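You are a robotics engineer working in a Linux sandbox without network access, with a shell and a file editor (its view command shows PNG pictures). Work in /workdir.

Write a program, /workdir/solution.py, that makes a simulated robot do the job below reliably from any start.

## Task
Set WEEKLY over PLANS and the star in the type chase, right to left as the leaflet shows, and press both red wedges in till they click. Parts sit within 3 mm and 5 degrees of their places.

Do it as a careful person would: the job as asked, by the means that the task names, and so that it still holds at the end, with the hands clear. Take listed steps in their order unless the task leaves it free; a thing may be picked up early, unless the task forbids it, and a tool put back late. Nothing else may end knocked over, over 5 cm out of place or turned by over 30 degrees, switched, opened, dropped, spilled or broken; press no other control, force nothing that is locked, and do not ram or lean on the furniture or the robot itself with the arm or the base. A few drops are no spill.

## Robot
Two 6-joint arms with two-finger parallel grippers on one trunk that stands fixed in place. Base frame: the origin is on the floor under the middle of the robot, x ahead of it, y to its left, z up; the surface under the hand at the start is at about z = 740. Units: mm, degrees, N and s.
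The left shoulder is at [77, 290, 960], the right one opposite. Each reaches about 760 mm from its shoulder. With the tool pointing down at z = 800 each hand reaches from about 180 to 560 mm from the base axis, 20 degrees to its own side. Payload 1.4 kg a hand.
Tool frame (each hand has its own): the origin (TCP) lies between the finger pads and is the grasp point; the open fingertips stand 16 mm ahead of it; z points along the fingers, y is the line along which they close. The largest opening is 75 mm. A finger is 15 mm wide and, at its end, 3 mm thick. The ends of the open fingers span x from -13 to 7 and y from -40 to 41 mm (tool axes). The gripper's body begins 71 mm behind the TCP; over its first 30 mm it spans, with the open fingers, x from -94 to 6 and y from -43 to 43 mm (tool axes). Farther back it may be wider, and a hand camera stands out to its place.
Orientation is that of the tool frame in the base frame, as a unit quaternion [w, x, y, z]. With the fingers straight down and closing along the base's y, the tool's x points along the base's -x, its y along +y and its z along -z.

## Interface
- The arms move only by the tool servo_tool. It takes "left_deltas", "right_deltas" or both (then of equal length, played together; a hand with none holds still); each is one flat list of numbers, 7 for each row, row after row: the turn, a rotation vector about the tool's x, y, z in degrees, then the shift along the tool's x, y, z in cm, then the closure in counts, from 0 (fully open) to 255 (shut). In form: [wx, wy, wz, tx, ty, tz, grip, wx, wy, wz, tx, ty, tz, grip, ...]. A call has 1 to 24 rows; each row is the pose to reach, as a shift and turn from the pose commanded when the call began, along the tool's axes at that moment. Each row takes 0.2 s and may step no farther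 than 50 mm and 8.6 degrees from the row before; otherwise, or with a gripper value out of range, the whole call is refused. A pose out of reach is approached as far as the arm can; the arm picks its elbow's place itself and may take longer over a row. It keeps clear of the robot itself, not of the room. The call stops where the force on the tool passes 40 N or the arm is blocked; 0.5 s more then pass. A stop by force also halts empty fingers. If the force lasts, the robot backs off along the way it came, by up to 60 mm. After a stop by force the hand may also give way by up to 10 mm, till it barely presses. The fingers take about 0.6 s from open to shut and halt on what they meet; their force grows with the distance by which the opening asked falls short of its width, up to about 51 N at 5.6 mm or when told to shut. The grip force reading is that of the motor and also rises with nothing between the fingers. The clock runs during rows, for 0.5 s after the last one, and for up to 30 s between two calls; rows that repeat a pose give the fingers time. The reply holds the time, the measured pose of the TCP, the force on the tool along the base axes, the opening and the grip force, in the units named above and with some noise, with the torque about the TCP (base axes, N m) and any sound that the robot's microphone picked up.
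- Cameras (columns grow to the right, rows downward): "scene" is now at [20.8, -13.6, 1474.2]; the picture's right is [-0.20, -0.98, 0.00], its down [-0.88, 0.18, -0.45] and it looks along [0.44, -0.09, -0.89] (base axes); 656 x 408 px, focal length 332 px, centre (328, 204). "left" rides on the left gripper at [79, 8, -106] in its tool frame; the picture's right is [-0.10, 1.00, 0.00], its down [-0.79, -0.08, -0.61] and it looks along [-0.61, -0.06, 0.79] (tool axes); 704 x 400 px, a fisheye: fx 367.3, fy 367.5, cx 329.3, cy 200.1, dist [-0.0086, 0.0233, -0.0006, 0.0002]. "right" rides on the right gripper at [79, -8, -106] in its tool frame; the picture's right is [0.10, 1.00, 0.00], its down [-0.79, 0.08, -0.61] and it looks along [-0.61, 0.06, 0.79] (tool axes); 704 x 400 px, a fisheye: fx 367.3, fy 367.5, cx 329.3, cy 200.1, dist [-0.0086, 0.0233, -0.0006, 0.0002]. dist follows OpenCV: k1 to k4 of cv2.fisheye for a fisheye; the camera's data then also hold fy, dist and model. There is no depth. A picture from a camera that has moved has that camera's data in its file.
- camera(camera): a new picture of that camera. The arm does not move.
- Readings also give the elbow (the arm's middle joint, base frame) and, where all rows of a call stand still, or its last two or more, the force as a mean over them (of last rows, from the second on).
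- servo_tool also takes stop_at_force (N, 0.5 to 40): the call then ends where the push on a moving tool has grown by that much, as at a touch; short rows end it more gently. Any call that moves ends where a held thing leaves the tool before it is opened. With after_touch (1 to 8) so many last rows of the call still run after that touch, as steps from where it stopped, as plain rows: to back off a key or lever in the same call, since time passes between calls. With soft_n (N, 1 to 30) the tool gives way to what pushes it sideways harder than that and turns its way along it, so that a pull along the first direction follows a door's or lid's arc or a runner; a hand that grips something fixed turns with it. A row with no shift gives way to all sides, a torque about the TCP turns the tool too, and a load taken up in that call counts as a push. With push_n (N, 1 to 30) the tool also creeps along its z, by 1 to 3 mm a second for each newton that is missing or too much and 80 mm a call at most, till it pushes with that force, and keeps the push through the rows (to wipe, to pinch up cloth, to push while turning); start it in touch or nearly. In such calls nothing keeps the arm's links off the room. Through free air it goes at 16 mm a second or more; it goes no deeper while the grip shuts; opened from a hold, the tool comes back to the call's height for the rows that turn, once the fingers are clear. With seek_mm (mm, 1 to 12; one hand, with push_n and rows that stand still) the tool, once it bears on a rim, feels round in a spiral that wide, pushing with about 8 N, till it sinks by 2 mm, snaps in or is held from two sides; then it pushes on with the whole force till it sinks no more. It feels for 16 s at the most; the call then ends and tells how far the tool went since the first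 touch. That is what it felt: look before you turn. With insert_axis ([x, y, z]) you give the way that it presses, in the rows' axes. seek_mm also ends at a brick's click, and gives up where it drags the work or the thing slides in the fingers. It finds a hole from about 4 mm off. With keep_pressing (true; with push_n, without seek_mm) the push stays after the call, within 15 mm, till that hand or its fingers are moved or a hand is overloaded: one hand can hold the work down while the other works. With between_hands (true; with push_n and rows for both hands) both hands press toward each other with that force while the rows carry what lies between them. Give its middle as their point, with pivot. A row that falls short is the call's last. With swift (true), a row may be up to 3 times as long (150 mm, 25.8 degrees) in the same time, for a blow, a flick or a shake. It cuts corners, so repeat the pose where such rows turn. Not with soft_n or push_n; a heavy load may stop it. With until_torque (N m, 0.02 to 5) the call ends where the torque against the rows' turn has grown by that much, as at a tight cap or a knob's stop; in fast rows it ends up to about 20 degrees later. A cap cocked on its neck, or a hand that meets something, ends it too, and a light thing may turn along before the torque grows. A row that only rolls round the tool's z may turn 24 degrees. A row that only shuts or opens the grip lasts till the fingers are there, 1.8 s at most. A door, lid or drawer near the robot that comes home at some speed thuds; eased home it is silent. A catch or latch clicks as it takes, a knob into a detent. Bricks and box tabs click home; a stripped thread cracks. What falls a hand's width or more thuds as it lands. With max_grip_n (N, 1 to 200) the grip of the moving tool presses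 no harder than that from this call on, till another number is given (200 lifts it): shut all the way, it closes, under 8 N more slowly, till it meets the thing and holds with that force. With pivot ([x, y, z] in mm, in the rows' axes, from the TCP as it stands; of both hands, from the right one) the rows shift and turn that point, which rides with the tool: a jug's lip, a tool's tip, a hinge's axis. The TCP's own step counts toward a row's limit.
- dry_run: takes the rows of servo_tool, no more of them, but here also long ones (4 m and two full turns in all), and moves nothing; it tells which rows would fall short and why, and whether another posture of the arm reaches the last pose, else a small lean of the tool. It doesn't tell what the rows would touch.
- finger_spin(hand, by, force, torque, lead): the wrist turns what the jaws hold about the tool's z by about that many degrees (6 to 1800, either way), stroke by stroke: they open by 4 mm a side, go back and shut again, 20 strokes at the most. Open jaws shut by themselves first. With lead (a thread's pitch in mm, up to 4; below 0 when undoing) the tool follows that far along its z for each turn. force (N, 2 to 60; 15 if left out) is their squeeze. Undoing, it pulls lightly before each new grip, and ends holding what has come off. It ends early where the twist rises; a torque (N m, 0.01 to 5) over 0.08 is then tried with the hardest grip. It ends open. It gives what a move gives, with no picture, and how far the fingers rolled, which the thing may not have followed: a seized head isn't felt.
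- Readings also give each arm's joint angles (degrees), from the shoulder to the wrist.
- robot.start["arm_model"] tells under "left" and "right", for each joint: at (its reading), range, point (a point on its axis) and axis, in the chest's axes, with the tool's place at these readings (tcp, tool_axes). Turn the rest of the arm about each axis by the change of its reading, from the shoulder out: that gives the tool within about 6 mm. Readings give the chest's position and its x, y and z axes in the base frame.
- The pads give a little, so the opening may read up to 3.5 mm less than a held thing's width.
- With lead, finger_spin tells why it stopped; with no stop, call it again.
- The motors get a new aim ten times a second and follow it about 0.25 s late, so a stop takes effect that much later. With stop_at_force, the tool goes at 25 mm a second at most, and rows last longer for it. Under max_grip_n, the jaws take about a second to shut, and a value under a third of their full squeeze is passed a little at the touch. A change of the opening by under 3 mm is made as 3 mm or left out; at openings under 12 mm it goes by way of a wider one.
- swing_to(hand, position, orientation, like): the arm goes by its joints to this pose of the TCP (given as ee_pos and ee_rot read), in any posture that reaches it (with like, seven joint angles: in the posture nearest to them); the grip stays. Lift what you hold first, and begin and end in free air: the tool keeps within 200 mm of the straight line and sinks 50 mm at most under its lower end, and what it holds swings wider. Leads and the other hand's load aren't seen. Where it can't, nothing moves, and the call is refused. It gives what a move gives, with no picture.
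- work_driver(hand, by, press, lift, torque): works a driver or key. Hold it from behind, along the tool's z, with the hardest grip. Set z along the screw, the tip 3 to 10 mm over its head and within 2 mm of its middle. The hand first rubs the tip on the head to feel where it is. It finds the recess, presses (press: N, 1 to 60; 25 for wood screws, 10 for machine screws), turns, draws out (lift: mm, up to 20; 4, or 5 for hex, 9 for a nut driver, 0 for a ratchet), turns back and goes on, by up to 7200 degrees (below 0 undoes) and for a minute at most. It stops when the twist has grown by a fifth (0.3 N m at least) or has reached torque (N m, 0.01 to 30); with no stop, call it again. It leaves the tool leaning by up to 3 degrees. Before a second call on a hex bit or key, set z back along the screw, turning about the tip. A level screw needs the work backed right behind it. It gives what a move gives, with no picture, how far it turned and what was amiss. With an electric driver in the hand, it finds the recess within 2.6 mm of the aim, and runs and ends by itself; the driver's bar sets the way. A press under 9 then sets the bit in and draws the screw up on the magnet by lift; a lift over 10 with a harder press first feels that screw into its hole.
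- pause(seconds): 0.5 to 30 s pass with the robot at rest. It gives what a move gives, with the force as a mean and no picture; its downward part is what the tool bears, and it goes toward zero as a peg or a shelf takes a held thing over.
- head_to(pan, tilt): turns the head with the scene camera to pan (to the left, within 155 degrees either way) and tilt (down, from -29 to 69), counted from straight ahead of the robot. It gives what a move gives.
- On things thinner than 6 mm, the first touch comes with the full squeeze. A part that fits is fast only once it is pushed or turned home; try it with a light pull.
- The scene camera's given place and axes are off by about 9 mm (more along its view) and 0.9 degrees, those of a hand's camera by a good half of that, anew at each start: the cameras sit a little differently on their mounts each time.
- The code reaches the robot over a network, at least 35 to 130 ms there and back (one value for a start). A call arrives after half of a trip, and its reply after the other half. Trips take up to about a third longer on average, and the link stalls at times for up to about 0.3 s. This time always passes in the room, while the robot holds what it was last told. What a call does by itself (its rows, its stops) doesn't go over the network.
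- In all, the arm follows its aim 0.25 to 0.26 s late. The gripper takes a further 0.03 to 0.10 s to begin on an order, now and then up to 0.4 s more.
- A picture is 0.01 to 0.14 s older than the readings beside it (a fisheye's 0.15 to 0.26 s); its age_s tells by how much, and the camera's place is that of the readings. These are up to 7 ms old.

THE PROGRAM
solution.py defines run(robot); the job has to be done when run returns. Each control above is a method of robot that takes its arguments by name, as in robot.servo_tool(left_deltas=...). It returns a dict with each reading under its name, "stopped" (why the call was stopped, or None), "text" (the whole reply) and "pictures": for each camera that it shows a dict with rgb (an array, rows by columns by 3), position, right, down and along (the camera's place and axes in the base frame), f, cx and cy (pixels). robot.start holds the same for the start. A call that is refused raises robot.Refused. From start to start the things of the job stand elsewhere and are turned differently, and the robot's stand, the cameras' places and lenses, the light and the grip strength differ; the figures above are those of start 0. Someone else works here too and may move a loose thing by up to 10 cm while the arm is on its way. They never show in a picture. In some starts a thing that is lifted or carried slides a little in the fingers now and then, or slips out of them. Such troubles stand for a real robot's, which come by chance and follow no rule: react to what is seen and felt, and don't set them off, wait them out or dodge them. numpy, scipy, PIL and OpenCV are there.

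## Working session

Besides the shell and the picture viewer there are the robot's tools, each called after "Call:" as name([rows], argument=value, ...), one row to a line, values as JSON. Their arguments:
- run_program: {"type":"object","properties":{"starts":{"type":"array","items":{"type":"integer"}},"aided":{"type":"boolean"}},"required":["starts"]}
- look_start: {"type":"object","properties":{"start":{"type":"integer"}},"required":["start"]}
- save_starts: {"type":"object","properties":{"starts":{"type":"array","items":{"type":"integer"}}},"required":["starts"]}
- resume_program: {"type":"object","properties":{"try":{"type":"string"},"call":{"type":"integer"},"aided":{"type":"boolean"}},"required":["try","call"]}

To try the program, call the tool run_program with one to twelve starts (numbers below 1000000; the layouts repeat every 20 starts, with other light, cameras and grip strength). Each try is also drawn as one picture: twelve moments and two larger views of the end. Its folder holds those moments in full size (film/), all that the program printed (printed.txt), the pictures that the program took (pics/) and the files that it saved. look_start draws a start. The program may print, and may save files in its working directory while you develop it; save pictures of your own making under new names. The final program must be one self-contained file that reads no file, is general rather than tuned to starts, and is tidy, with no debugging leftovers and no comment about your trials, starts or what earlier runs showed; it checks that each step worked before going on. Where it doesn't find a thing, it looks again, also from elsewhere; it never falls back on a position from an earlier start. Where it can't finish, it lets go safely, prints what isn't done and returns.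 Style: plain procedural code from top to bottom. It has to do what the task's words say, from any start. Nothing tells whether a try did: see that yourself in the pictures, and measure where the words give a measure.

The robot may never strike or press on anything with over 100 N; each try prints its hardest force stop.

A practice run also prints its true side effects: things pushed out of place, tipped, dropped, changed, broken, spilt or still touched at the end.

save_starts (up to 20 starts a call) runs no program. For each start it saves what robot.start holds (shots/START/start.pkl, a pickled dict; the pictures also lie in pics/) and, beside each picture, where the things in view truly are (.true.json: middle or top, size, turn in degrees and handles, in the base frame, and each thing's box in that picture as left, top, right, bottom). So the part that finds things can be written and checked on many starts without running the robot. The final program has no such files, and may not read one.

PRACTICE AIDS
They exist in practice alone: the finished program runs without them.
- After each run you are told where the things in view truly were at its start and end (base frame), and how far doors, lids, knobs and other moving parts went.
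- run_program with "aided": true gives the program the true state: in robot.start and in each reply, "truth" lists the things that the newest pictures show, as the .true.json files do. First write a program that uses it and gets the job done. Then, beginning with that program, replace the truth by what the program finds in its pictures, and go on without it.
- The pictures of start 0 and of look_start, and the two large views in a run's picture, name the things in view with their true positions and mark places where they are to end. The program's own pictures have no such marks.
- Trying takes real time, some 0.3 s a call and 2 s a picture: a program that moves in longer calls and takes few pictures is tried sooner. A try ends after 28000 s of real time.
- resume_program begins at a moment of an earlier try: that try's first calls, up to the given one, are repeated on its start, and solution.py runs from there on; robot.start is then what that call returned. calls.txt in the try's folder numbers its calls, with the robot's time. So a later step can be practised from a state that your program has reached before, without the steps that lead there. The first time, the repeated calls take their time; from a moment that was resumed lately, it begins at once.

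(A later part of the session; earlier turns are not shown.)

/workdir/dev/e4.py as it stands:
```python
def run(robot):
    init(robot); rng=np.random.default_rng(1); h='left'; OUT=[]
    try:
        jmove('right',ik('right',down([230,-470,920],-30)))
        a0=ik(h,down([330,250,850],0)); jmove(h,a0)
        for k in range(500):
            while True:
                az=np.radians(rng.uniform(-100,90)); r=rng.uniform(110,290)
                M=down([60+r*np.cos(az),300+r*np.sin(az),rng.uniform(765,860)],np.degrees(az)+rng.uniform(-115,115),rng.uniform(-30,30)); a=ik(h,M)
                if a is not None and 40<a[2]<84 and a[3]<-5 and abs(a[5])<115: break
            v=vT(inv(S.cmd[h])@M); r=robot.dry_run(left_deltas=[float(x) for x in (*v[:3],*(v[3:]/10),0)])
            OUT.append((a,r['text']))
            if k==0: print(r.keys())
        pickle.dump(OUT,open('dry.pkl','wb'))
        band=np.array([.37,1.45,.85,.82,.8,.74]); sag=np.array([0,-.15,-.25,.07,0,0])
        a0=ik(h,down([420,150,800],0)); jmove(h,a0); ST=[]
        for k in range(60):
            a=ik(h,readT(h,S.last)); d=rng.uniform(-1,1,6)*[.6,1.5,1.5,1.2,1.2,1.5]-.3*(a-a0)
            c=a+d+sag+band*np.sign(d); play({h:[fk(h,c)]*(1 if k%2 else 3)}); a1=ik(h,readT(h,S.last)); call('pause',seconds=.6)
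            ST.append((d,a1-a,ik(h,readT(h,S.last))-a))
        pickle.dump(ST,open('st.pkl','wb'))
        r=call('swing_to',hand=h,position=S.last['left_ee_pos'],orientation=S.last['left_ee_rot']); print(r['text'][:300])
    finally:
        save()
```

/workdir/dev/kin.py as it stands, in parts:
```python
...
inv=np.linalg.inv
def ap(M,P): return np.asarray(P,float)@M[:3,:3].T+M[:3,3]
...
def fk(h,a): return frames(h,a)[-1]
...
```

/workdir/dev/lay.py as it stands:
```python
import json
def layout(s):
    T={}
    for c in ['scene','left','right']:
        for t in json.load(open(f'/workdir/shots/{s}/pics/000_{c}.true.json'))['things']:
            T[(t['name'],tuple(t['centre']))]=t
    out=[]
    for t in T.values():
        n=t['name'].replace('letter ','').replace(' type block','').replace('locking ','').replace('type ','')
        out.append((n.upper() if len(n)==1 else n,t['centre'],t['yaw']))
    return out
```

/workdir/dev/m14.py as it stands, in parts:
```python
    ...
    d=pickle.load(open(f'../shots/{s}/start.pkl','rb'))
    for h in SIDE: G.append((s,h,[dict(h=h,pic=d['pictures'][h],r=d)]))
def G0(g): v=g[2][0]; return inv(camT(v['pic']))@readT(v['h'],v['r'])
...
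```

View /workdir/v/a.png

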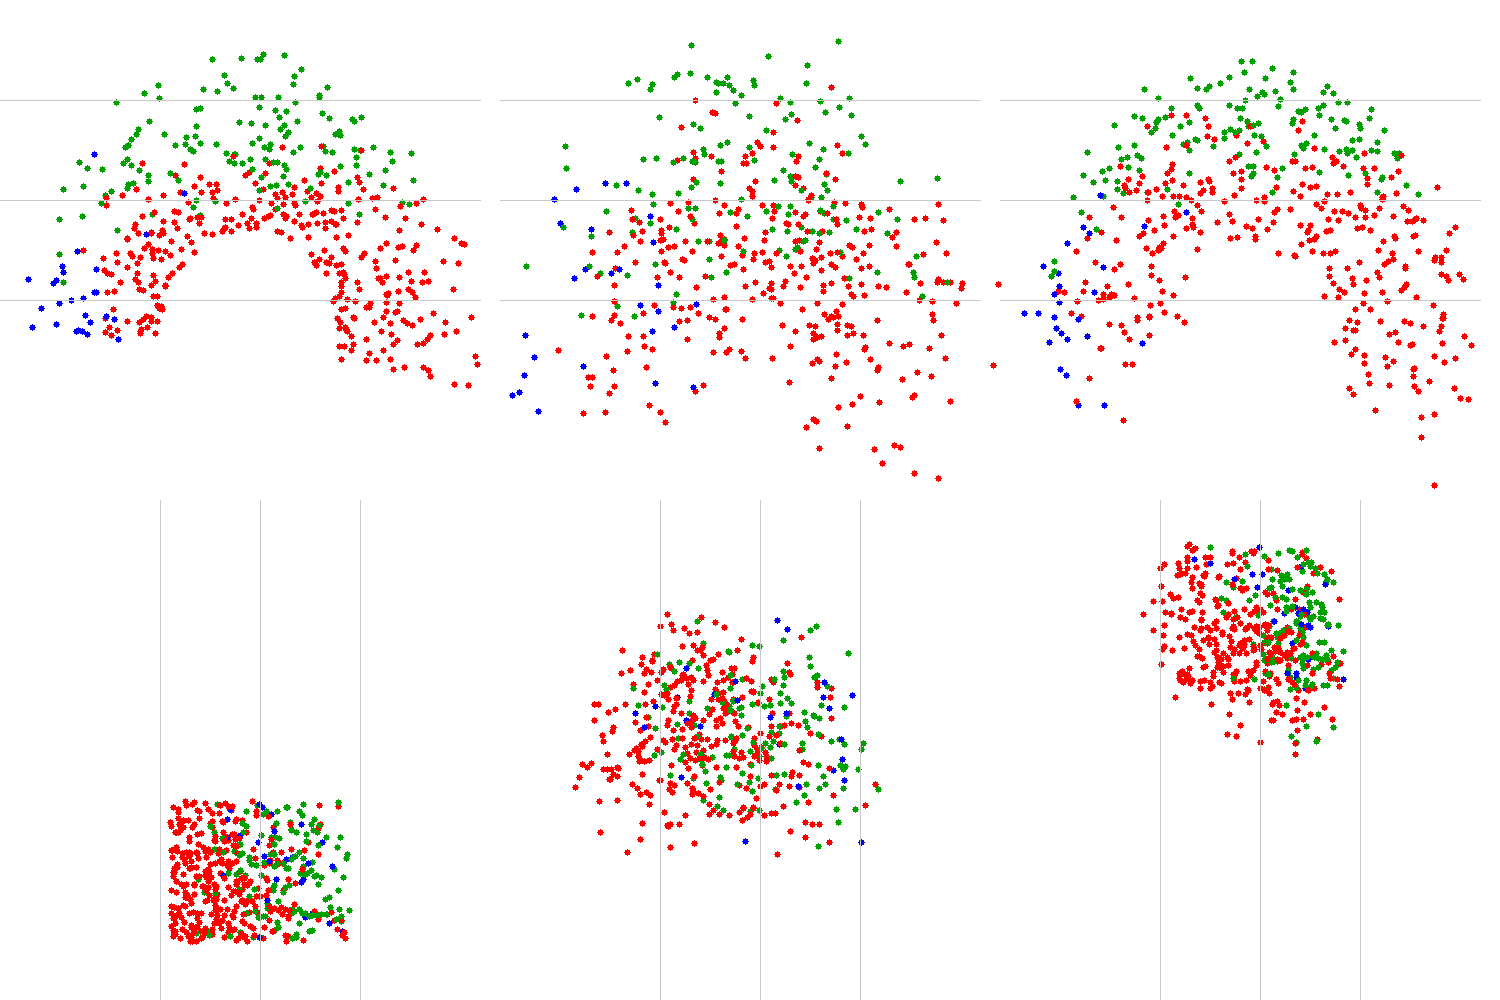

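```bash
cd /workdir/dev; export OMP_NUM_THREADS=1 OPENBLAS_NUM_THREADS=1; cat > m24.py <<'E'
from kin import *
from lay import *
from scipy.optimize import differential_evolution as de
O=[(a,t) for a,t in pickle.load(open('../runs/007_start2/dry.pkl','rb')) if 'another' not in t]
A=np.array([a for a,t in O]); bad=np.array(['no clear' in t for a,t in O])
F=np.array([fk('left',a) for a in A])
pts=np.array([[0,0,0],[0,0,-50],[79,8,-106],[-60,0,-85],[-44,0,-166],[-44,0,-120],[0,40,-70],[0,-40,-70]])
P=np.array([ap(f,pts) for f in F])
def marg(x):
    d=np.sqrt(np.maximum(P[...,0]-x[0],0)**2+np.maximum(P[...,1]-x[1],0)**2+np.maximum(P[...,2]-x[2],0)**2+np.maximum(x[3]-P[...,2],0)**2)-x[4:]
    return d.min(1),d.argmin(1)
def loss(x): m=marg(x)[0]; return np.logaddexp(0,np.where(bad,m,-m)/3).clip(0,8).sum()
r=de(loss,[(50,160),(300,450),(850,1100),(700,980)]+[(0,90)]*len(pts),seed=0,maxiter=400,tol=1e-4); m,k=marg(r.x)
print(r.x,r.fun,((m<0)!=bad).sum(),np.bincount(k[abs(m)<15])); print(np.sort(m[bad])[-10:],np.sort(m[~bad])[:10])
L=[(c[0],c[1],n,s) for s in range(20) for n,c,y in layout(s) if 'tray' not in n and c[0]<240]; print(sorted(L))
E
python3 m24.py
```

```text
[142.3  428.85 933.92 788.76  43.55  17.64   0.    61.66  87.31  13.43  37.25  30.93] 37.89300790987817 18 [17  0  9  5 26  0 20 14]
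[-0.8  -0.6   0.31  0.89  1.57  3.07  4.07  4.47  5.87  6.71] [-13.23  -6.91  -4.87  -4.31  -2.17  -1.46  -1.25  -0.47  -0.46  -0.31]
[(204.0, 317.0, 'Y', 10), (215.0, -334.0, 'A', 16), (221.0, 197.0, 'wedge', 10), (221.0, 206.0, 'wedge', 1), (224.0, -193.0, 'L', 3), (233.0, -187.0, 'S', 15), (234.0, -450.0, 'S', 2), (234.0, 133.0, 'wedge', 2), (237.0, -214.0, 'L', 1), (238.0, 317.0, 'wedge', 15), (239.0, 244.0, 'wedge', 13)]
```

```bash
cd /workdir/src; cat > p1.py <<'E'
"""Sets WEEKLY over PLANS and the star in the type chase and locks both lines with the red wedges.

Lengths are in mm and angles in degrees; a pose is a 4 x 4 matrix. The arms' readings are some degrees off, so
each arm is first calibrated against the chase, and every grip and every setting is aimed from a fresh picture.
"""
import itertools
from types import SimpleNamespace

import cv2
import numpy as np
from numpy.linalg import inv, norm
from scipy.optimize import least_squares
from scipy.spatial.transform import Rotation

S = SimpleNamespace()  # the robot and all that is known about the room; filled in by start_up


# ---------------------------------------------------------------- poses

def shift(x, y, z):
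    m = np.eye(4)
    m[:3, 3] = x, y, z
    return m


def turn(axis, degrees):
    c, s = np.cos(np.radians(degrees)), np.sin(np.radians(degrees))
    i, j = (axis + 1) % 3, (axis + 2) % 3
    m = np.eye(4)
    m[i, i], m[i, j], m[j, i], m[j, j] = c, -s, s, c
    return m


def pose(v):
    """The pose given by a rotation vector and a shift."""
    m = shift(*v[3:6])
    m[:3, :3] = cv2.Rodrigues(np.radians(v[:3]).astype(float))[0]
    return m


def twist(m):
    """The rotation vector and the shift of a pose."""
    return np.r_[Rotation.from_matrix(m[:3, :3]).as_rotvec(degrees=True), m[:3, 3]]


def place(m, points):
    return np.asarray(points, float) @ m[:3, :3].T + m[:3, 3]


def raised(m, height):
    return shift(0, 0, height) @ m


def apart(a, b):
    """The level distance between two poses."""
    return norm(a[:2, 3] - b[:2, 3])


def unit(v):
    return v / (norm(v, axis=-1, keepdims=True) + 1e-9)


# ---------------------------------------------------------------- the arms' geometry

SIDE = {'left': 1, 'right': -1}
DOWN = np.diag([-1., 1, -1, 1])
JOINT_LOW = np.array([-100, -50, -62, -170, -60, -113])
JOINT_HIGH = np.array([100, 100, 78, -10, 60, 113])
PLAY = np.array([-.38, -.08, 0, -.1, -.15, -.1])  # a link trails its motor by this share of the motor's own lag
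# Balls that cover the hand (tool x, y, z, radius) and the box that covers the robot's own front.
HAND_BALLS = np.array([[0, 0, 0, 44], [79, 0, -106, 5], [-60, 0, -85, 62], [-44, 0, -166, 87],
                       [0, 40, -70, 37], [0, -40, -70, 37]])
BODY_LOW, BODY_HIGH = np.array([-200, -429, 789]), np.array([142, 429, 934])
HAND_CORNERS = np.array([[x, y, z] for y in (-1, 1) for x, y, z in
                         [(-94, 43 * y, -71), (6, 50 * y, -65), (-94, 43 * y, -200), (104, 22 * y, -88)]])


def shoulder(hand):
    return shift(60, 300 * SIDE[hand], 960)


def forward(hand, q):
    """The tool's pose as it is read at the joint angles q."""
    return (shoulder(hand) @ turn(2, q[0]) @ shift(20, 0, 0) @ turn(1, q[1]) @ shift(0, 0, 264) @ turn(1, q[2])
            @ shift(245, 0, 60) @ turn(1, q[3]) @ shift(0, 0, -74) @ turn(0, q[4]) @ turn(2, q[5])
            @ shift(-44, 0, -166.3) @ DOWN)


def inverse(hand, m):
    """The joint angles at which the tool is read at pose m; beyond reach the arm is stretched toward it."""
    wrist = inv(shoulder(hand)) @ m @ DOWN @ shift(44, 0, 166.3)
    swing = np.degrees(np.arctan2(wrist[1, 3], wrist[0, 3]))
    w = turn(2, -swing) @ wrist
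    pitch = np.arctan2(w[0, 2], w[2, 2])
    out, up = w[0, 3] - 20 + 74 * np.sin(pitch), w[2, 3] + 74 * np.cos(pitch)
    forearm = np.hypot(245, 60)
    bend = np.arccos(np.clip((out ** 2 + up ** 2 - 264 ** 2 - forearm ** 2) / (2 * 264 * forearm), -1, 1))
    lift = np.arctan2(out, up) - np.arctan2(forearm * np.sin(bend), 264 + forearm * np.cos(bend))
    elbow = bend - np.arctan2(245, 60)
    return np.r_[swing, np.degrees([lift, elbow, pitch - lift - elbow, np.arcsin(np.clip(-w[1, 2], -1, 1)),
                                    np.arctan2(w[1, 0], w[1, 1])])]


def base_error(hand, error):
    return shoulder(hand) @ pose(error[6:12]) @ inv(shoulder(hand))


def true_tool(hand, q, error):
    """Where the tool truly is, given the joints' offsets and the error of the arm's base."""
    return base_error(hand, error) @ forward(hand, q + error[:6])


def joints_for(hand, m):
    """The readings at which the tool is truly at pose m."""
    arm = S.arms[hand]
    return inverse(hand, arm.base_inverse @ m) - arm.error[:6]


def strain(hand, m):
    """How awkward a pose of the tool is: 0 is easy, and infinite is out of reach or too near the robot or table."""
    q = joints_for(hand, m)
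    spare = np.minimum(q - JOINT_LOW, JOINT_HIGH - q)
    corners = place(m, HAND_CORNERS)
    if spare.min() < 0 or corners[:, 2].min() < TABLE + 38:
        return np.inf
    balls = place(forward(hand, q), HAND_BALLS[:, :3])
    room = (norm(balls - np.clip(balls, BODY_LOW, BODY_HIGH), axis=1) - HAND_BALLS[:, 3]).min()
    if room < 7:
        return np.inf
    leaflet = max(S.back, m[0, 3] + 5) + .35 * (corners[:, 2] - TABLE)
    too_far = max(0, (corners[:, 0] - leaflet).max())
    return ((np.maximum(0, 1 - spare / [10, 10, 25, 8, 10, 8]) ** 2).sum() * 3 + max(0, 1 - room / 25) * 3
            + max(0, TABLE + 55 - corners[:, 2].min()) / 8 + too_far / 3)


# ---------------------------------------------------------------- moving the arms

FRICTION = np.array([.34, 1.4, .8, .72, .72, .72])  # how far a joint trails its command
SAG = np.array([0, -.15, -.2, 0, 0, 0])


def read_pose(reply, hand):
    w, x, y, z = reply[hand + '_ee_rot']
    m = shift(*reply[hand + '_ee_pos'])
    m[:3, :3] = Rotation.from_quat([x, y, z, w]).as_matrix()
    return m


def take_readings(reply):
    for hand, arm in S.arms.items():
        arm.q = inverse(hand, read_pose(reply, hand))
        arm.width = reply[hand + '_width']
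    S.reply = reply


def link_angles(hand):
    arm = S.arms[hand]
    return arm.q + PLAY * np.clip(arm.aim - arm.q, -1, 1)


def tool(hand):
    return true_tool(hand, link_angles(hand), S.arms[hand].error)


def send(hand, aims, **options):
    """Commands the joint angles one after the other, in as many rows and calls as they need."""
    arm = S.arms[hand]
    steps = []
    for a, b in zip([arm.aim] + aims, aims):
        step = twist(inv(forward(hand, a)) @ forward(hand, b))
        count = 1 + int(max(norm(step[:3]) / 8.2, norm(step[3:]) / 47))
        steps += [a + (b - a) * (i + 1) / count for i in range(count)]
    for first in range(0, len(steps), 20):
        origin, rows = inv(forward(hand, arm.aim)), []
        for aim in steps[first:first + 20]:
            v = twist(origin @ forward(hand, aim))
            rows += [*v[:3].tolist(), *(v[3:] / 10).tolist(), arm.grip]
        reply = S.robot.servo_tool(**{hand + '_deltas': rows}, **options)
        take_readings(reply)
        arm.aim = aim
        if reply['stopped'] or any('out of reach' in key for key in reply):
            arm.aim, arm.lost = arm.q, True
            return False
    return True


def drive(hand, path, hold=2, start=None):
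    """Takes the joints along a path; each command leads its joint by what friction holds it back."""
    arm = S.arms[hand]
    last = link_angles(hand) if start is None else start
    lead, aims = np.clip(arm.aim - SAG - arm.q, -FRICTION, FRICTION) * .5, []
    for q in path:
        moving = abs(q - last) > .04
        lead = np.where(moving, FRICTION * np.sign(q - last), lead)
        last = np.where(moving, q, last)
        aims.append(q - PLAY * np.clip(lead, -1, 1) + lead + SAG)
    return send(hand, aims + aims[-1:] * hold)


def glide(hand, goals, step=10., hold=2, start=None):
    """Moves the tool in straight lines through the goals, by about step mm a row."""
    last, path = tool(hand) if start is None else start, []
    for goal in goals:
        v = twist(inv(last) @ goal)
        count = 1 + int(max(norm(v[:3]) / 4, norm(v[3:]) / step))
        path += [joints_for(hand, last @ pose(v * (i + 1) / count)) for i in range(count)]
        last = goal
    return drive(hand, path, hold, None if start is None else joints_for(hand, start))


def travel(hand, goal):
    """Takes the tool to a pose above the work by its joints, keeping it at its height and off the robot."""
    arm = S.arms[hand]
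    here = tool(hand)
    a, b = link_angles(hand), joints_for(hand, goal)
    count = 3 + int(max(abs(b - a).max() / 6, norm(goal[:3, 3] - here[:3, 3]) / 35))
    path = []
    for t in (1 - np.cos(np.linspace(0, np.pi, count + 1)[1:])) / 2:
        m = true_tool(hand, a + (b - a) * t, arm.error)
        m[2, 3] = here[2, 3] + (goal[2, 3] - here[2, 3]) * t
        for dx, dz in sorted(itertools.product(range(0, 90, 10), range(0, 50, 10)), key=sum):
            if t > .999 or strain(hand, shift(dx, 0, dz) @ m) < np.inf:
                m = shift(dx, 0, dz) @ m
                break
        path.append(joints_for(hand, m))
    drive(hand, path, hold=3)
    if arm.lost or abs(arm.aim - arm.q).max() > 3.2:
        find_command(hand)
        drive(hand, [link_angles(hand) + (b - link_angles(hand)) * t for t in (.3, .7, 1)], hold=3)


def find_command(hand):
    """After a stop the commanded pose is unknown; this sets it to where the tool is."""
    arm = S.arms[hand]
    here = read_pose(S.reply, hand)
    try:
        take_readings(S.robot.swing_to(hand=hand, position=S.reply[hand + '_ee_pos'],
                                       orientation=S.reply[hand + '_ee_rot'], like=S.reply[hand + '_joint angles']))
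        arm.aim, arm.lost = inverse(hand, here), False
    except S.robot.Refused:
        pass


def settle(hand, goal, within, tries=5):
    """Corrects the tool's pose till it is within the given errors: turn, then x, y and z of the tool."""
    arm = S.arms[hand]
    within = np.r_[2., 2., within]
    for _ in range(tries):
        miss = twist(inv(tool(hand)) @ goal)
        if (abs(miss) < within).all():
            return True
        q = link_angles(hand)
        back = inv(tool(hand))
        rates = np.stack([twist(back @ true_tool(hand, q + .1 * e, arm.error)) / .1 for e in np.eye(6)], 1)
        best = None
        for count in range(1, 7):
            for chosen in itertools.combinations(range(6), count):
                a = rates[:, chosen] / within[:, None]
                change = np.linalg.lstsq(a, miss / within, rcond=None)[0]
                cost = norm(a @ change - miss / within) ** 2 + .2 ** 2 * (a ** 2).sum()
                if best is None or cost < best[0]:
                    best = cost, chosen, change
        q[list(best[1])] += best[2]
        drive(hand, [q])
    return (abs(twist(inv(tool(hand)) @ goal)) < within).all()


def open_to(hand, width, rows=2):
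    arm = S.arms[hand]
    arm.grip = int(round(255 * (1 - width / 75)))
    send(hand, [arm.aim] * rows)


E
cat > p2.py <<'E'
# ---------------------------------------------------------------- the things

TABLE, TRAY = 740, 746
CHASE_HALF, CHASE_HEIGHT = (89.1, 52), 20  # its frame: the middle of its top, x against the arrow
CHANNEL_END, CHANNEL_MIDDLE, CHANNEL_HALF, CHANNEL_DEPTH = 75.35, 26.05, 12.65, 10
LINES = {1: 'WEEKLY', -1: 'PLANS*'}
WEDGE = 'wedge'
WIDTH = {'W': 28.9, 'E': 19.6, 'K': 22., 'L': 17.8, 'Y': 21.5, 'P': 19.7, 'A': 23., 'N': 24.4, 'S': 18., '*': 26.6,
         'M': 27., 'R': 22., 'T': 21., WEDGE: 18.}
RELIEF = 2  # how far a letter's face stands above its wood
# The letters' faces as they are seen from above, that is mirrored; a bar parts an outline from its hole.
FACES = {
    'W': '-8.4,-10 -3.1,-10 0,4.5 3.1,-10 8.4,-10 13.2,10 8.8,10 5.6,-5 2.5,10 -2.5,10 -5.6,-5 -8.8,10 -13.2,10',
    'E': '-8.1,-10 8.1,-10 8.1,10 -7.7,10 -7.7,6.4 3.8,6.4 3.8,2 -7,2 -7,-1.7 3.8,-1.7 3.8,-6.4 -8.1,-6.4',
    'K': '5.2,-10 9.6,-10 9.6,10 5.2,10 5.2,.9 -3.4,10 -9,10 -.4,1.5 -9.6,-10 -4.3,-10 3.2,-.8 5.2,-3',
    'L': '-7.5,-10 7.5,-10 7.5,10 3,10 3,-6.5 -7.5,-6.5',
    'Y': '-2.3,-10 2.3,-10 2.3,-1.8 9.4,10 4.6,10 0,2 -4.6,10 -9.4,10 -2.3,-1.8',
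    'P': '4.1,-10 8.4,-10 8.4,10 -1.4,10 -5.1,9.3 -7.9,7.3 -8.5,3.7 -7.8,.1 -5.1,-2.4 -1.6,-3.2 4.1,-3.2 | '
         '4.1,6.5 4.1,.5 -1.3,.5 -3.4,1.5 -3.9,3.6 -3.2,5.6 -1.2,6.5',
    'A': '-10.1,-10 -5.6,-10 -3.9,-4.9 3.9,-4.9 5.6,-10 10.1,-10 2.7,10 -2.7,10 | -2.8,-1.6 0,6.9 2.8,-1.6',
    'N': '-10.5,-10 -4.3,-10 5.8,4.7 5.8,-10 10.5,-10 10.5,10 4.3,10 -5.8,-4.7 -5.8,10 -10.5,10',
    'S': '-3.7,4.3 -2.4,6.4 -.2,6.9 1.9,6.3 2.5,5 2.2,2.7 .3,2.4 -5.8,.4 -7.5,-1.8 -7.6,-5.2 -6.9,-8 -3.8,-10 '
         '-.2,-10.3 3.5,-9.8 6.6,-7.9 7.7,-4.7 4.2,-3.9 2.5,-6.4 -.2,-6.9 -2.8,-6.5 -3.7,-4.8 -3.3,-2.5 -1.1,-2.1 '
         '4.9,-.1 6.8,2.3 6.8,5.3 5.9,8.1 3.2,9.9 -.2,10.2 -3.9,9.9 -6.5,8.1 -7.3,5',
    '*': '0,10.4 -2.9,2.9 -11,2.5 -4.7,-2.5 -6.8,-10.4 0,-5.9 6.8,-10.4 4.7,-2.5 11,2.5 2.9,2.9',
    'M': '-11.9,-10 -7.5,-10 -7.5,6.6 -2,-10 2,-10 7.5,6.6 7.5,-10 11.9,-10 11.9,10 5.1,10 0,-4.4 -5.1,10 -11.9,10',
    'R': '5,-10 9.4,-10 9.4,10 -2.1,10 -5.7,9.2 -8.1,7 -8.5,3.7 -7.6,.4 -4.5,-2 -9.4,-10 -4.4,-10 0,-2.6 5,-2.6 | '
         '5,6.6 5,1.1 -1.7,1.1 -3.5,2.2 -3.9,3.8 -3.4,5.5 -1.7,6.6',
    'T': '-2.3,-10 2.3,-10 2.3,6.5 8.9,6.5 8.9,10 -8.9,10 -8.9,6.5 -2.3,6.5'}
OUTLINES = {name: [np.array([point.split(',') for point in loop.split()], float) for loop in text.split('|')]
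            for name, text in FACES.items()}
CHAMFER = (2., 6.)  # of the wedge's foot: width and height
CORNERS = np.array(list(itertools.product((-1, 1), repeat=3)))
# The right hand's fingers as its camera sees them (tool axes, y from each finger's inner face).
FINGER_CHAINS = [
    (-1, [(2.7, -25.1, -67.3), (4.6, -23.8, -49.3), (5.5, -7.4, -11.8), (5.1, -2.6, 16.8), (3.6, .15, 17.5),
          (-10, .64, 12), (-41.6, -1.06, -24.5)]),
    (-1, [(5.8, 9.1, -63.7), (5.5, 31.6, -63.5)]),
    (-1, [(1.6, 35.9, -63), (2.6, 35.5, -71.4)]),
    (1, [(-43.9, 1.8, -27.2), (-8, -.14, 14), (4.3, .43, 16.5), (5.4, 3.1, 16), (5.6, 7.8, -11.7),
         (5.7, 25.3, -54), (5.4, 25.5, -67.1)])]


def half_size(name):
    """A part's frame is at its middle, with x along its line and z out of its face."""
    return np.array([WIDTH[name] / 2, 12, 10.5 if name == WEDGE else 11.5])


def solid(name):
    """The corners of a part's wood, or of the wedge."""
    half = half_size(name)
    points = CORNERS * half
    if name != WEDGE:
        return np.minimum(points, half - [0, 0, RELIEF])
    foot = points[points[:, 2] < 0]
    return np.vstack([points[points[:, 2] > 0], foot + [0, 0, CHAMFER[1]], foot * [1 - CHAMFER[0] / half[0], 1, 1]])


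def slot(name, line, index):
    """The place of a part in the chase's frame."""
    before = sum(WIDTH[letter] for letter in LINES[line][:index])
    x = CHANNEL_END - before - WIDTH[name] / 2 if name != WEDGE else -before / 2
    return shift(x, line * CHANNEL_MIDDLE, half_size(name)[2] - CHANNEL_DEPTH)


# ---------------------------------------------------------------- pictures

def camera_pose(picture):
    m = shift(*picture['position'])
    m[:3, :3] = Rotation.from_matrix(np.c_[picture['right'], picture['down'], picture['along']]).as_matrix()
    return m


def make_view(picture, camera):
    rgb = picture['rgb'].astype(np.float32)
    return SimpleNamespace(lens=picture, rgb=rgb, camera=camera, hidden=np.zeros(rgb.shape[:2], np.uint8),
                           light=cv2.GaussianBlur(((rgb + 4) / 120) ** 2.2, (0, 0), .7))


def look(hand):
    """A picture from a hand's camera, with the camera's true pose and the fingers marked as hiding things."""
    arm = S.arms[hand]
    picture = S.robot.camera(camera=hand)['pictures'][hand]
    arm.q = inverse(hand, camera_pose(picture) @ inv(arm.given_mount))
    view = make_view(picture, tool(hand) @ arm.mount)
    view.hand, view.q, view.tool, view.width = hand, link_angles(hand), tool(hand), arm.width
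    hide_fingers(view, 2 if arm.calibrated else 16)
    return view


def project(view, points):
    """The pixels of points given in the base frame."""
    lens = view.lens
    x, y, z = np.moveaxis(place(inv(view.camera), points), -1, 0)
    if 'dist' in lens:
        r = np.hypot(x, y) + 1e-9
        angle = np.arctan2(r, z)
        scale = angle * np.polyval([*lens['dist'][::-1], 1], angle ** 2) / r
    else:
        scale = 1 / np.maximum(z, 1)
    return np.stack([lens['f'] * x * scale + lens['cx'], lens.get('fy', lens['f']) * y * scale + lens['cy']], -1)


def finger_chains(hand, width):
    chains = [np.array(chain) + [0, side * width / 2, 0] for side, chain in FINGER_CHAINS]
    return chains if hand == 'right' else [chain[::-1] * [1, -1, 1] for chain in chains]


def hide_fingers(view, margin):
    chains = finger_chains(view.hand, view.width)
    for chain in (chains[0], chains[3]):
        outline = project(view, place(view.tool, chain))
        outline = np.vstack([outline, [outline[-1, 0], 500], [outline[0, 0], 500]]).astype(np.int32)
        cv2.fillPoly(view.hidden, [outline], 1)
        cv2.polylines(view.hidden, [outline], True, 1, 2 * margin)
    view.hidden[315:] = 1


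def hidden_by(view, parts):
    """The view's hidden pixels together with those of the given parts (name, pose)."""
    hidden = view.hidden.copy()
    for name, m in parts:
        pixels = project(view, place(m, CORNERS * (half_size(name) + 1.5)))
        cv2.fillConvexPoly(hidden, cv2.convexHull(pixels.astype(np.int32)), 1)
    return hidden


def flatten(view, frame, half_x, half_y, scale):
    """The picture of the frame's xy plane as seen square on, with x to the right and y downward."""
    xs, ys = (np.arange(-round(half * scale), round(half * scale) + 1) / scale for half in (half_x, half_y))
    x, y = np.meshgrid(xs, ys)
    pixels = project(view, place(frame, np.stack([x, y, 0 * x], -1))).astype(np.float32)
    rgb = cv2.remap(view.rgb, pixels, None, cv2.INTER_LINEAR, borderMode=cv2.BORDER_REPLICATE)
    return rgb, cv2.remap(view.hidden, pixels, None, cv2.INTER_NEAREST, borderValue=1) == 0


# ---------------------------------------------------------------- fitting models to edges

BRIGHT, WARM, RED, ANY = np.full(3, 1 / 3), np.array([.6, .4, 0]), np.array([.8, -.5, -.3]), np.zeros(3)


def edges(a, b, colour, step):
    """Points on the edges from a to b, as rows of point, direction and the colour that is stronger to their left."""
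    length = norm(b - a, axis=1)
    span = np.maximum(length - 1.5, 0)
    count = np.maximum(1, np.round(span / step)).astype(int)
    edge = np.repeat(np.arange(len(a)), count)
    share = (np.arange(len(edge)) - (np.cumsum(count) - count)[edge] + .5) / count[edge] - .5
    along = unit(b - a)[edge]
    return np.c_[(a + b)[edge] / 2 + along * (share * span[edge])[:, None], along, np.tile(colour, (len(edge), 1))]


def loop_edges(loop, z, eye):
    """The ends of a level outline's edges, and how far the eye lies to the right of each."""
    a = np.c_[np.asarray(loop, float), np.full(len(loop), float(z))]
    b = np.roll(a, -1, 0)
    return a, b, np.cross(eye - a, unit(b - a))[:, 2]


def rectangle(x, y, half_x, half_y):
    return np.array([(-1, -1), (1, -1), (1, 1), (-1, 1)]) * [half_x, half_y] + [x, y]


ARROW = np.array([(24.1, 0), (36.3, -6.05), (36.3, -2), (66.3, -2), (66.3, 2), (36.3, 2), (36.3, 6.05)])
MARKS = [rectangle(-81.95, line * CHANNEL_MIDDLE, 5.35, 9.25) for line in LINES]


def chase_model(view, eye):
    a, b, facing = loop_edges(rectangle(0, 0, *CHASE_HALF), 0, eye)
    rows = [edges(a[facing < -3], b[facing < -3], ANY, 3), edges(a[facing > 25], b[facing > 25], BRIGHT, 3),
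            edges(*loop_edges(ARROW, 0, eye)[:2], WARM, 1.5)]
    for line, mark in zip(LINES, MARKS):
        a, b, facing = loop_edges(rectangle(0, line * CHANNEL_MIDDLE, CHANNEL_END, CHANNEL_HALF)[::-1], 0, eye)
        walls = facing > .17 * eye[2]
        rows += [edges(a[walls], b[walls], BRIGHT, 3), edges(*loop_edges(mark, 0, eye)[:2], RED, 1.5)]
    return np.vstack(rows)


def silhouette(points, eye, colour, step=1.5):
    ahead = unit(points.mean(0) - eye)
    right = unit(np.cross(ahead, np.eye(3)[abs(ahead).argmin()]))
    rays = (points - eye) / ((points - eye) @ ahead)[:, None]
    flat = np.c_[rays @ right, rays @ np.cross(right, ahead)].astype(np.float32)
    a = points[cv2.convexHull(flat * 100, returnPoints=False).ravel()]
    return edges(a, np.roll(a, -1, 0), colour, step)


def part_model(name):
    def model(view, eye):
        if name == WEDGE:
            return silhouette(solid(name), eye, RED, 1.)
        rows, top = [silhouette(solid(name), eye, ANY, 2.)], half_size(name)[2]
        for loop in OUTLINES[name] if eye[2] - top > .25 * norm(eye) else []:
            a, b, facing = loop_edges(loop, top, eye)
            wall = np.outer(facing > 0, [0, 0, RELIEF])
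            rows.append(edges(a - wall, b - wall, -WARM, 1.2))
        return np.vstack(rows)
    return model


def find_edges(view, m, rows, reach, hidden):
    """Looks across each model point for its edge: pixel, normal, offset of the edge, weight, and whether in view."""
    points, colour = place(m, rows[:, :3]), rows[:, 6:]
    pixels = project(view, points)
    along = unit(project(view, place(m, rows[:, :3] + .2 * rows[:, 3:6])) - pixels)
    normal = np.c_[-along[:, 1], along[:, 0]]
    offsets = np.arange(-reach - 1.5, reach + 1.6, .5)
    grid = pixels[:, None] + offsets[:, None] * normal[:, None]
    profile = sum(cv2.remap(view.light, (grid + k * along[:, None]).astype(np.float32), None, cv2.INTER_LINEAR,
                            borderMode=cv2.BORDER_REPLICATE) for k in (-1, 0, 1)) / 3
    fall, offsets = profile[:, :-2] - profile[:, 2:], offsets[1:-1]
    grey = fall.mean(2)
    step = np.where(colour.any(1)[:, None], (fall * colour[:, None]).sum(2),
                    np.hypot(grey, 1.5 * norm(fall - grey[..., None], axis=2)))
    strength = step * 2.5 / (cv2.blur(profile.mean(2), (9, 1))[:, 1:-1] + .01) ** .77
    peak = (step[:, 1:-1] >= step[:, :-2]) & (step[:, 1:-1] > step[:, 2:])
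    merit = np.where(peak, strength[:, 1:-1], 0) * np.exp(-(offsets[1:-1] / reach) ** 2)
    i, k = np.arange(len(rows)), merit.argmax(1) + 1
    before, at, after = step[i, k - 1], step[i, k], step[i, k + 1]
    found = offsets[k] + np.clip(.25 * (before - after) / np.minimum(before - 2 * at + after, -1e-6), -.5, .5)
    size = np.array(hidden.shape[::-1])
    column, row = np.clip(np.round(pixels), 0, size - 1).astype(int).T
    seen = ((pixels > 4) & (pixels < size - 5)).all(1) & (hidden[row, column] == 0)
    weight = np.clip(strength[i, k] * 2 - .5, 0, 1) * (merit.max(1) > 0) * seen
    return pixels, normal, found, weight, seen


def fit(views, guess, model, sigma, reaches=(5, 3, 2, 2), covers=()):
    """Moves a model from its guessed pose onto the edges in the views; sigma is how far off the guess may be.

    The result holds the pose, the share of the visible model that lies on edges, and how many points do.
    """
    v, prior = np.zeros(6), np.diag(1 / np.square(np.array(sigma, float)))
    hidden = [hidden_by(view, covers) for view in views]
    for reach in reaches:
        m, parts = guess @ pose(v), []
        for view, mask in zip(views, hidden):
            rows = model(view, (inv(m) @ view.camera)[:3, 3])
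            pixels, normal, found, weight, seen = find_edges(view, m, rows, reach, mask)
            rates = [((project(view, place(guess @ pose(v + .05 * e), rows[:, :3])) - pixels) * normal).sum(1) / .05
                     for e in np.eye(6)]
            parts.append((np.stack(rates, 1), found, weight, seen))
        rates, found, weight, seen = (np.concatenate(column) for column in zip(*parts))
        change = np.zeros(6)
        for k in range(8):
            trust = weight / (1 + ((found - rates @ change) / max(.6, reach * .6 * .7 ** k)) ** 2) ** 2
            weighted = rates.T * trust * 2
            change = np.linalg.solve(weighted @ rates + prior, weighted @ found - prior @ v)
        v = v + change
    return SimpleNamespace(pose=guess @ pose(v), share=trust.sum() / max(seen.sum(), 1), points=trust.sum(),
                           seen=seen.mean(), spread=np.sqrt(np.diag(inv(weighted @ rates + prior))))


# ---------------------------------------------------------------- finding the chase

def drawn(polygons, frame, half, scale):
    """A square picture of level polygons, given in the frame, in the layout that flatten has."""
    size = 2 * round(half * scale) + 1
    image = np.zeros((size * 4, size * 4), np.uint8)
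    loops = [place(frame, np.c_[p, np.zeros(len(p))])[:, :2] * scale * 4 + size * 2 - .5 for p in polygons]
    cv2.fillPoly(image, [np.round(p * 16).astype(np.int32) for p in loops], 255, shift=4)
    return cv2.resize(image, (size, size), interpolation=cv2.INTER_AREA).astype(np.float32) / 255


def colour_ratios(rgb):
    """How warm (red over blue) and how red (red over green) the pixels are, as logarithms."""
    level = np.log(rgb + 6)
    return level[..., 0] - level[..., 2], level[..., 0] - level[..., 1]


def chase_guesses(view, centre, radius, count=3):
    """The likeliest poses of the chase around a point: a grey frame on the warmer table, with two red marks."""
    scale, half = .25, 116
    frame = shift(centre[0], centre[1], TABLE + CHASE_HEIGHT)
    rgb, seen = flatten(view, frame, radius + half, radius + half, 2 * scale)
    warm, red = colour_ratios(cv2.GaussianBlur(rgb, (0, 0), 1)[::2, ::2])
    seen, grey = seen[::2, ::2], warm + .3 * np.log(rgb[::2, ::2].mean(2) + 6)
    if seen.sum() < 500:
        return []
    low, high = np.percentile(grey[seen], [8, 75])
    grey = (np.clip((high + low - 2 * grey) / (high - low + .01), -1, 1) * seen).astype(np.float32)
    red = (np.clip((red - np.median(red[seen]) - .2) / .4, 0, 1) * seen).astype(np.float32)
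    outline, found = rectangle(0, 0, *CHASE_HALF), []
    channels = [rectangle(0, line * CHANNEL_MIDDLE, CHANNEL_END, CHANNEL_HALF) for line in LINES]
    for yaw in range(0, 360, 5):
        m = turn(2, yaw)
        body, marks = drawn([outline] + channels + MARKS, m, half, scale), drawn(MARKS, m, half, scale)
        ring = drawn([rectangle(0, 0, 103, 66), rectangle(0, 0, 91, 54)], m, half, scale)
        score = (cv2.matchTemplate(grey, body / body.sum() - ring / ring.sum(), cv2.TM_CCORR)
                 + cv2.matchTemplate(red, marks / marks.sum(), cv2.TM_CCORR))
        _, best, _, at = cv2.minMaxLoc(score)
        x, y = (np.array(at) - (score.shape[0] - 1) / 2) / scale
        found.append((best, frame @ shift(x, y, 0) @ m))
    guesses = []
    for _, m in sorted(found, key=lambda f: -f[0]):
        if len(guesses) < count and all(apart(m, g) > 25 or m[:2, 0] @ g[:2, 0] < .95 for g in guesses):
            guesses.append(m)
    return guesses


E
cat > ../dev/t1.py <<'E'
import sys,pickle,time; sys.path.insert(0,'../dev')
exec(open('../src/p1.py').read()+open('../src/p2.py').read())
from lay import layout
np.set_printoptions(precision=2,suppress=True,linewidth=170)
for s in range(20):
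    d=pickle.load(open(f'../shots/{s}/start.pkl','rb')); p=d['pictures']['scene']; v=make_view(p,camera_pose(p)); t=time.time()
    c=[x for x in layout(s) if x[0]=='chase'][0]; C=shift(*c[1])@shift(0,0,10)@turn(2,c[2])
    G=chase_guesses(v,(400,0),220); o=[]
    for g in G:
        f=fit([v],g,chase_model,[1,1,5,10,10,5],(3,2,2)); o.append((round(f.share,2),np.round(twist(inv(C)@f.pose)[2:5]).tolist()))
    print(s,*o,round(time.time()-t,2))
E
cd ../dev; export OMP_NUM_THREADS=1 OPENBLAS_NUM_THREADS=1; python3 t1.py | sed 's/np.float64//g'
```

```text
0 ((0.9), [-1.0, -9.0, 0.0]) ((0.12), [42.0, -121.0, 174.0]) ((0.09), [-31.0, -6.0, 9.0]) 0.07
1 ((0.86), [0.0, 12.0, 3.0]) ((0.15), [-25.0, 15.0, 16.0]) ((0.15), [27.0, 15.0, -12.0]) 0.07
2 ((0.79), [1.0, -7.0, 4.0]) ((0.11), [54.0, -105.0, -78.0]) ((0.13), [-24.0, -5.0, 22.0]) 0.06
3 ((0.79), [-0.0, 0.0, -8.0]) ((0.14), [25.0, 4.0, -22.0]) ((0.09), [44.0, -3.0, 6.0]) 0.07
4 ((0.73), [0.0, 18.0, 9.0]) ((0.12), [-26.0, 20.0, 20.0]) ((0.1), [32.0, 18.0, 2.0]) 0.06
5 ((0.73), [1.0, -15.0, -9.0]) ((0.09), [-180.0, 20.0, -179.0]) ((0.06), [-166.0, 25.0, -202.0]) 0.06
6 ((0.82), [0.0, -7.0, 0.0]) ((0.11), [-26.0, -11.0, 14.0]) ((0.07), [37.0, -17.0, 4.0]) 0.07
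7 ((0.7), [0.0, -9.0, -2.0]) ((0.09), [150.0, -64.0, -241.0]) ((0.1), [-171.0, -68.0, -213.0]) 0.06
8 ((0.81), [0.0, 3.0, -8.0]) ((0.1), [-48.0, 216.0, -164.0]) ((0.09), [-29.0, 5.0, 1.0]) 0.06
9 ((0.73), [-0.0, -10.0, -20.0]) ((0.1), [-27.0, -6.0, -7.0]) ((0.17), [25.0, -6.0, -34.0]) 0.06
10 ((0.67), [1.0, 1.0, 7.0]) ((0.14), [27.0, 1.0, -1.0]) ((0.16), [-24.0, 0.0, 24.0]) 0.06
11 ((0.73), [0.0, -7.0, -7.0]) ((0.16), [25.0, -5.0, -19.0]) ((0.1), [-29.0, -6.0, 3.0]) 0.07
12 ((0.07), [40.0, -201.0, 92.0]) ((0.1), [57.0, -187.0, 79.0]) ((0.2), [79.0, 70.0, -307.0]) 0.06
13 ((0.73), [-1.0, -1.0, -3.0]) ((0.09), [151.0, 219.0, -26.0]) ((0.1), [-82.0, 157.0, -152.0]) 0.06
14 ((0.74), [-1.0, 2.0, -17.0]) ((0.16), [-23.0, 6.0, 1.0]) ((0.11), [-41.0, 2.0, -19.0]) 0.07
15 ((0.65), [1.0, -14.0, 4.0]) ((0.09), [-17.0, -31.0, -21.0]) ((0.07), [-32.0, -18.0, 7.0]) 0.06
16 ((0.81), [-1.0, 9.0, -1.0]) ((0.08), [-26.0, 126.0, 186.0]) ((0.08), [-48.0, 115.0, 154.0]) 0.06
17 ((0.82), [-1.0, -2.0, -20.0]) ((0.07), [100.0, -184.0, 191.0]) ((0.09), [-32.0, 7.0, -15.0]) 0.06
18 ((0.08), [-46.0, 261.0, -85.0]) ((0.1), [-135.0, 139.0, -123.0]) ((0.07), [168.0, 157.0, -192.0]) 0.06
19 ((0.8), [0.0, -19.0, 11.0]) ((0.14), [26.0, -14.0, -3.0]) ((0.14), [-21.0, -14.0, 32.0]) 0.06
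```

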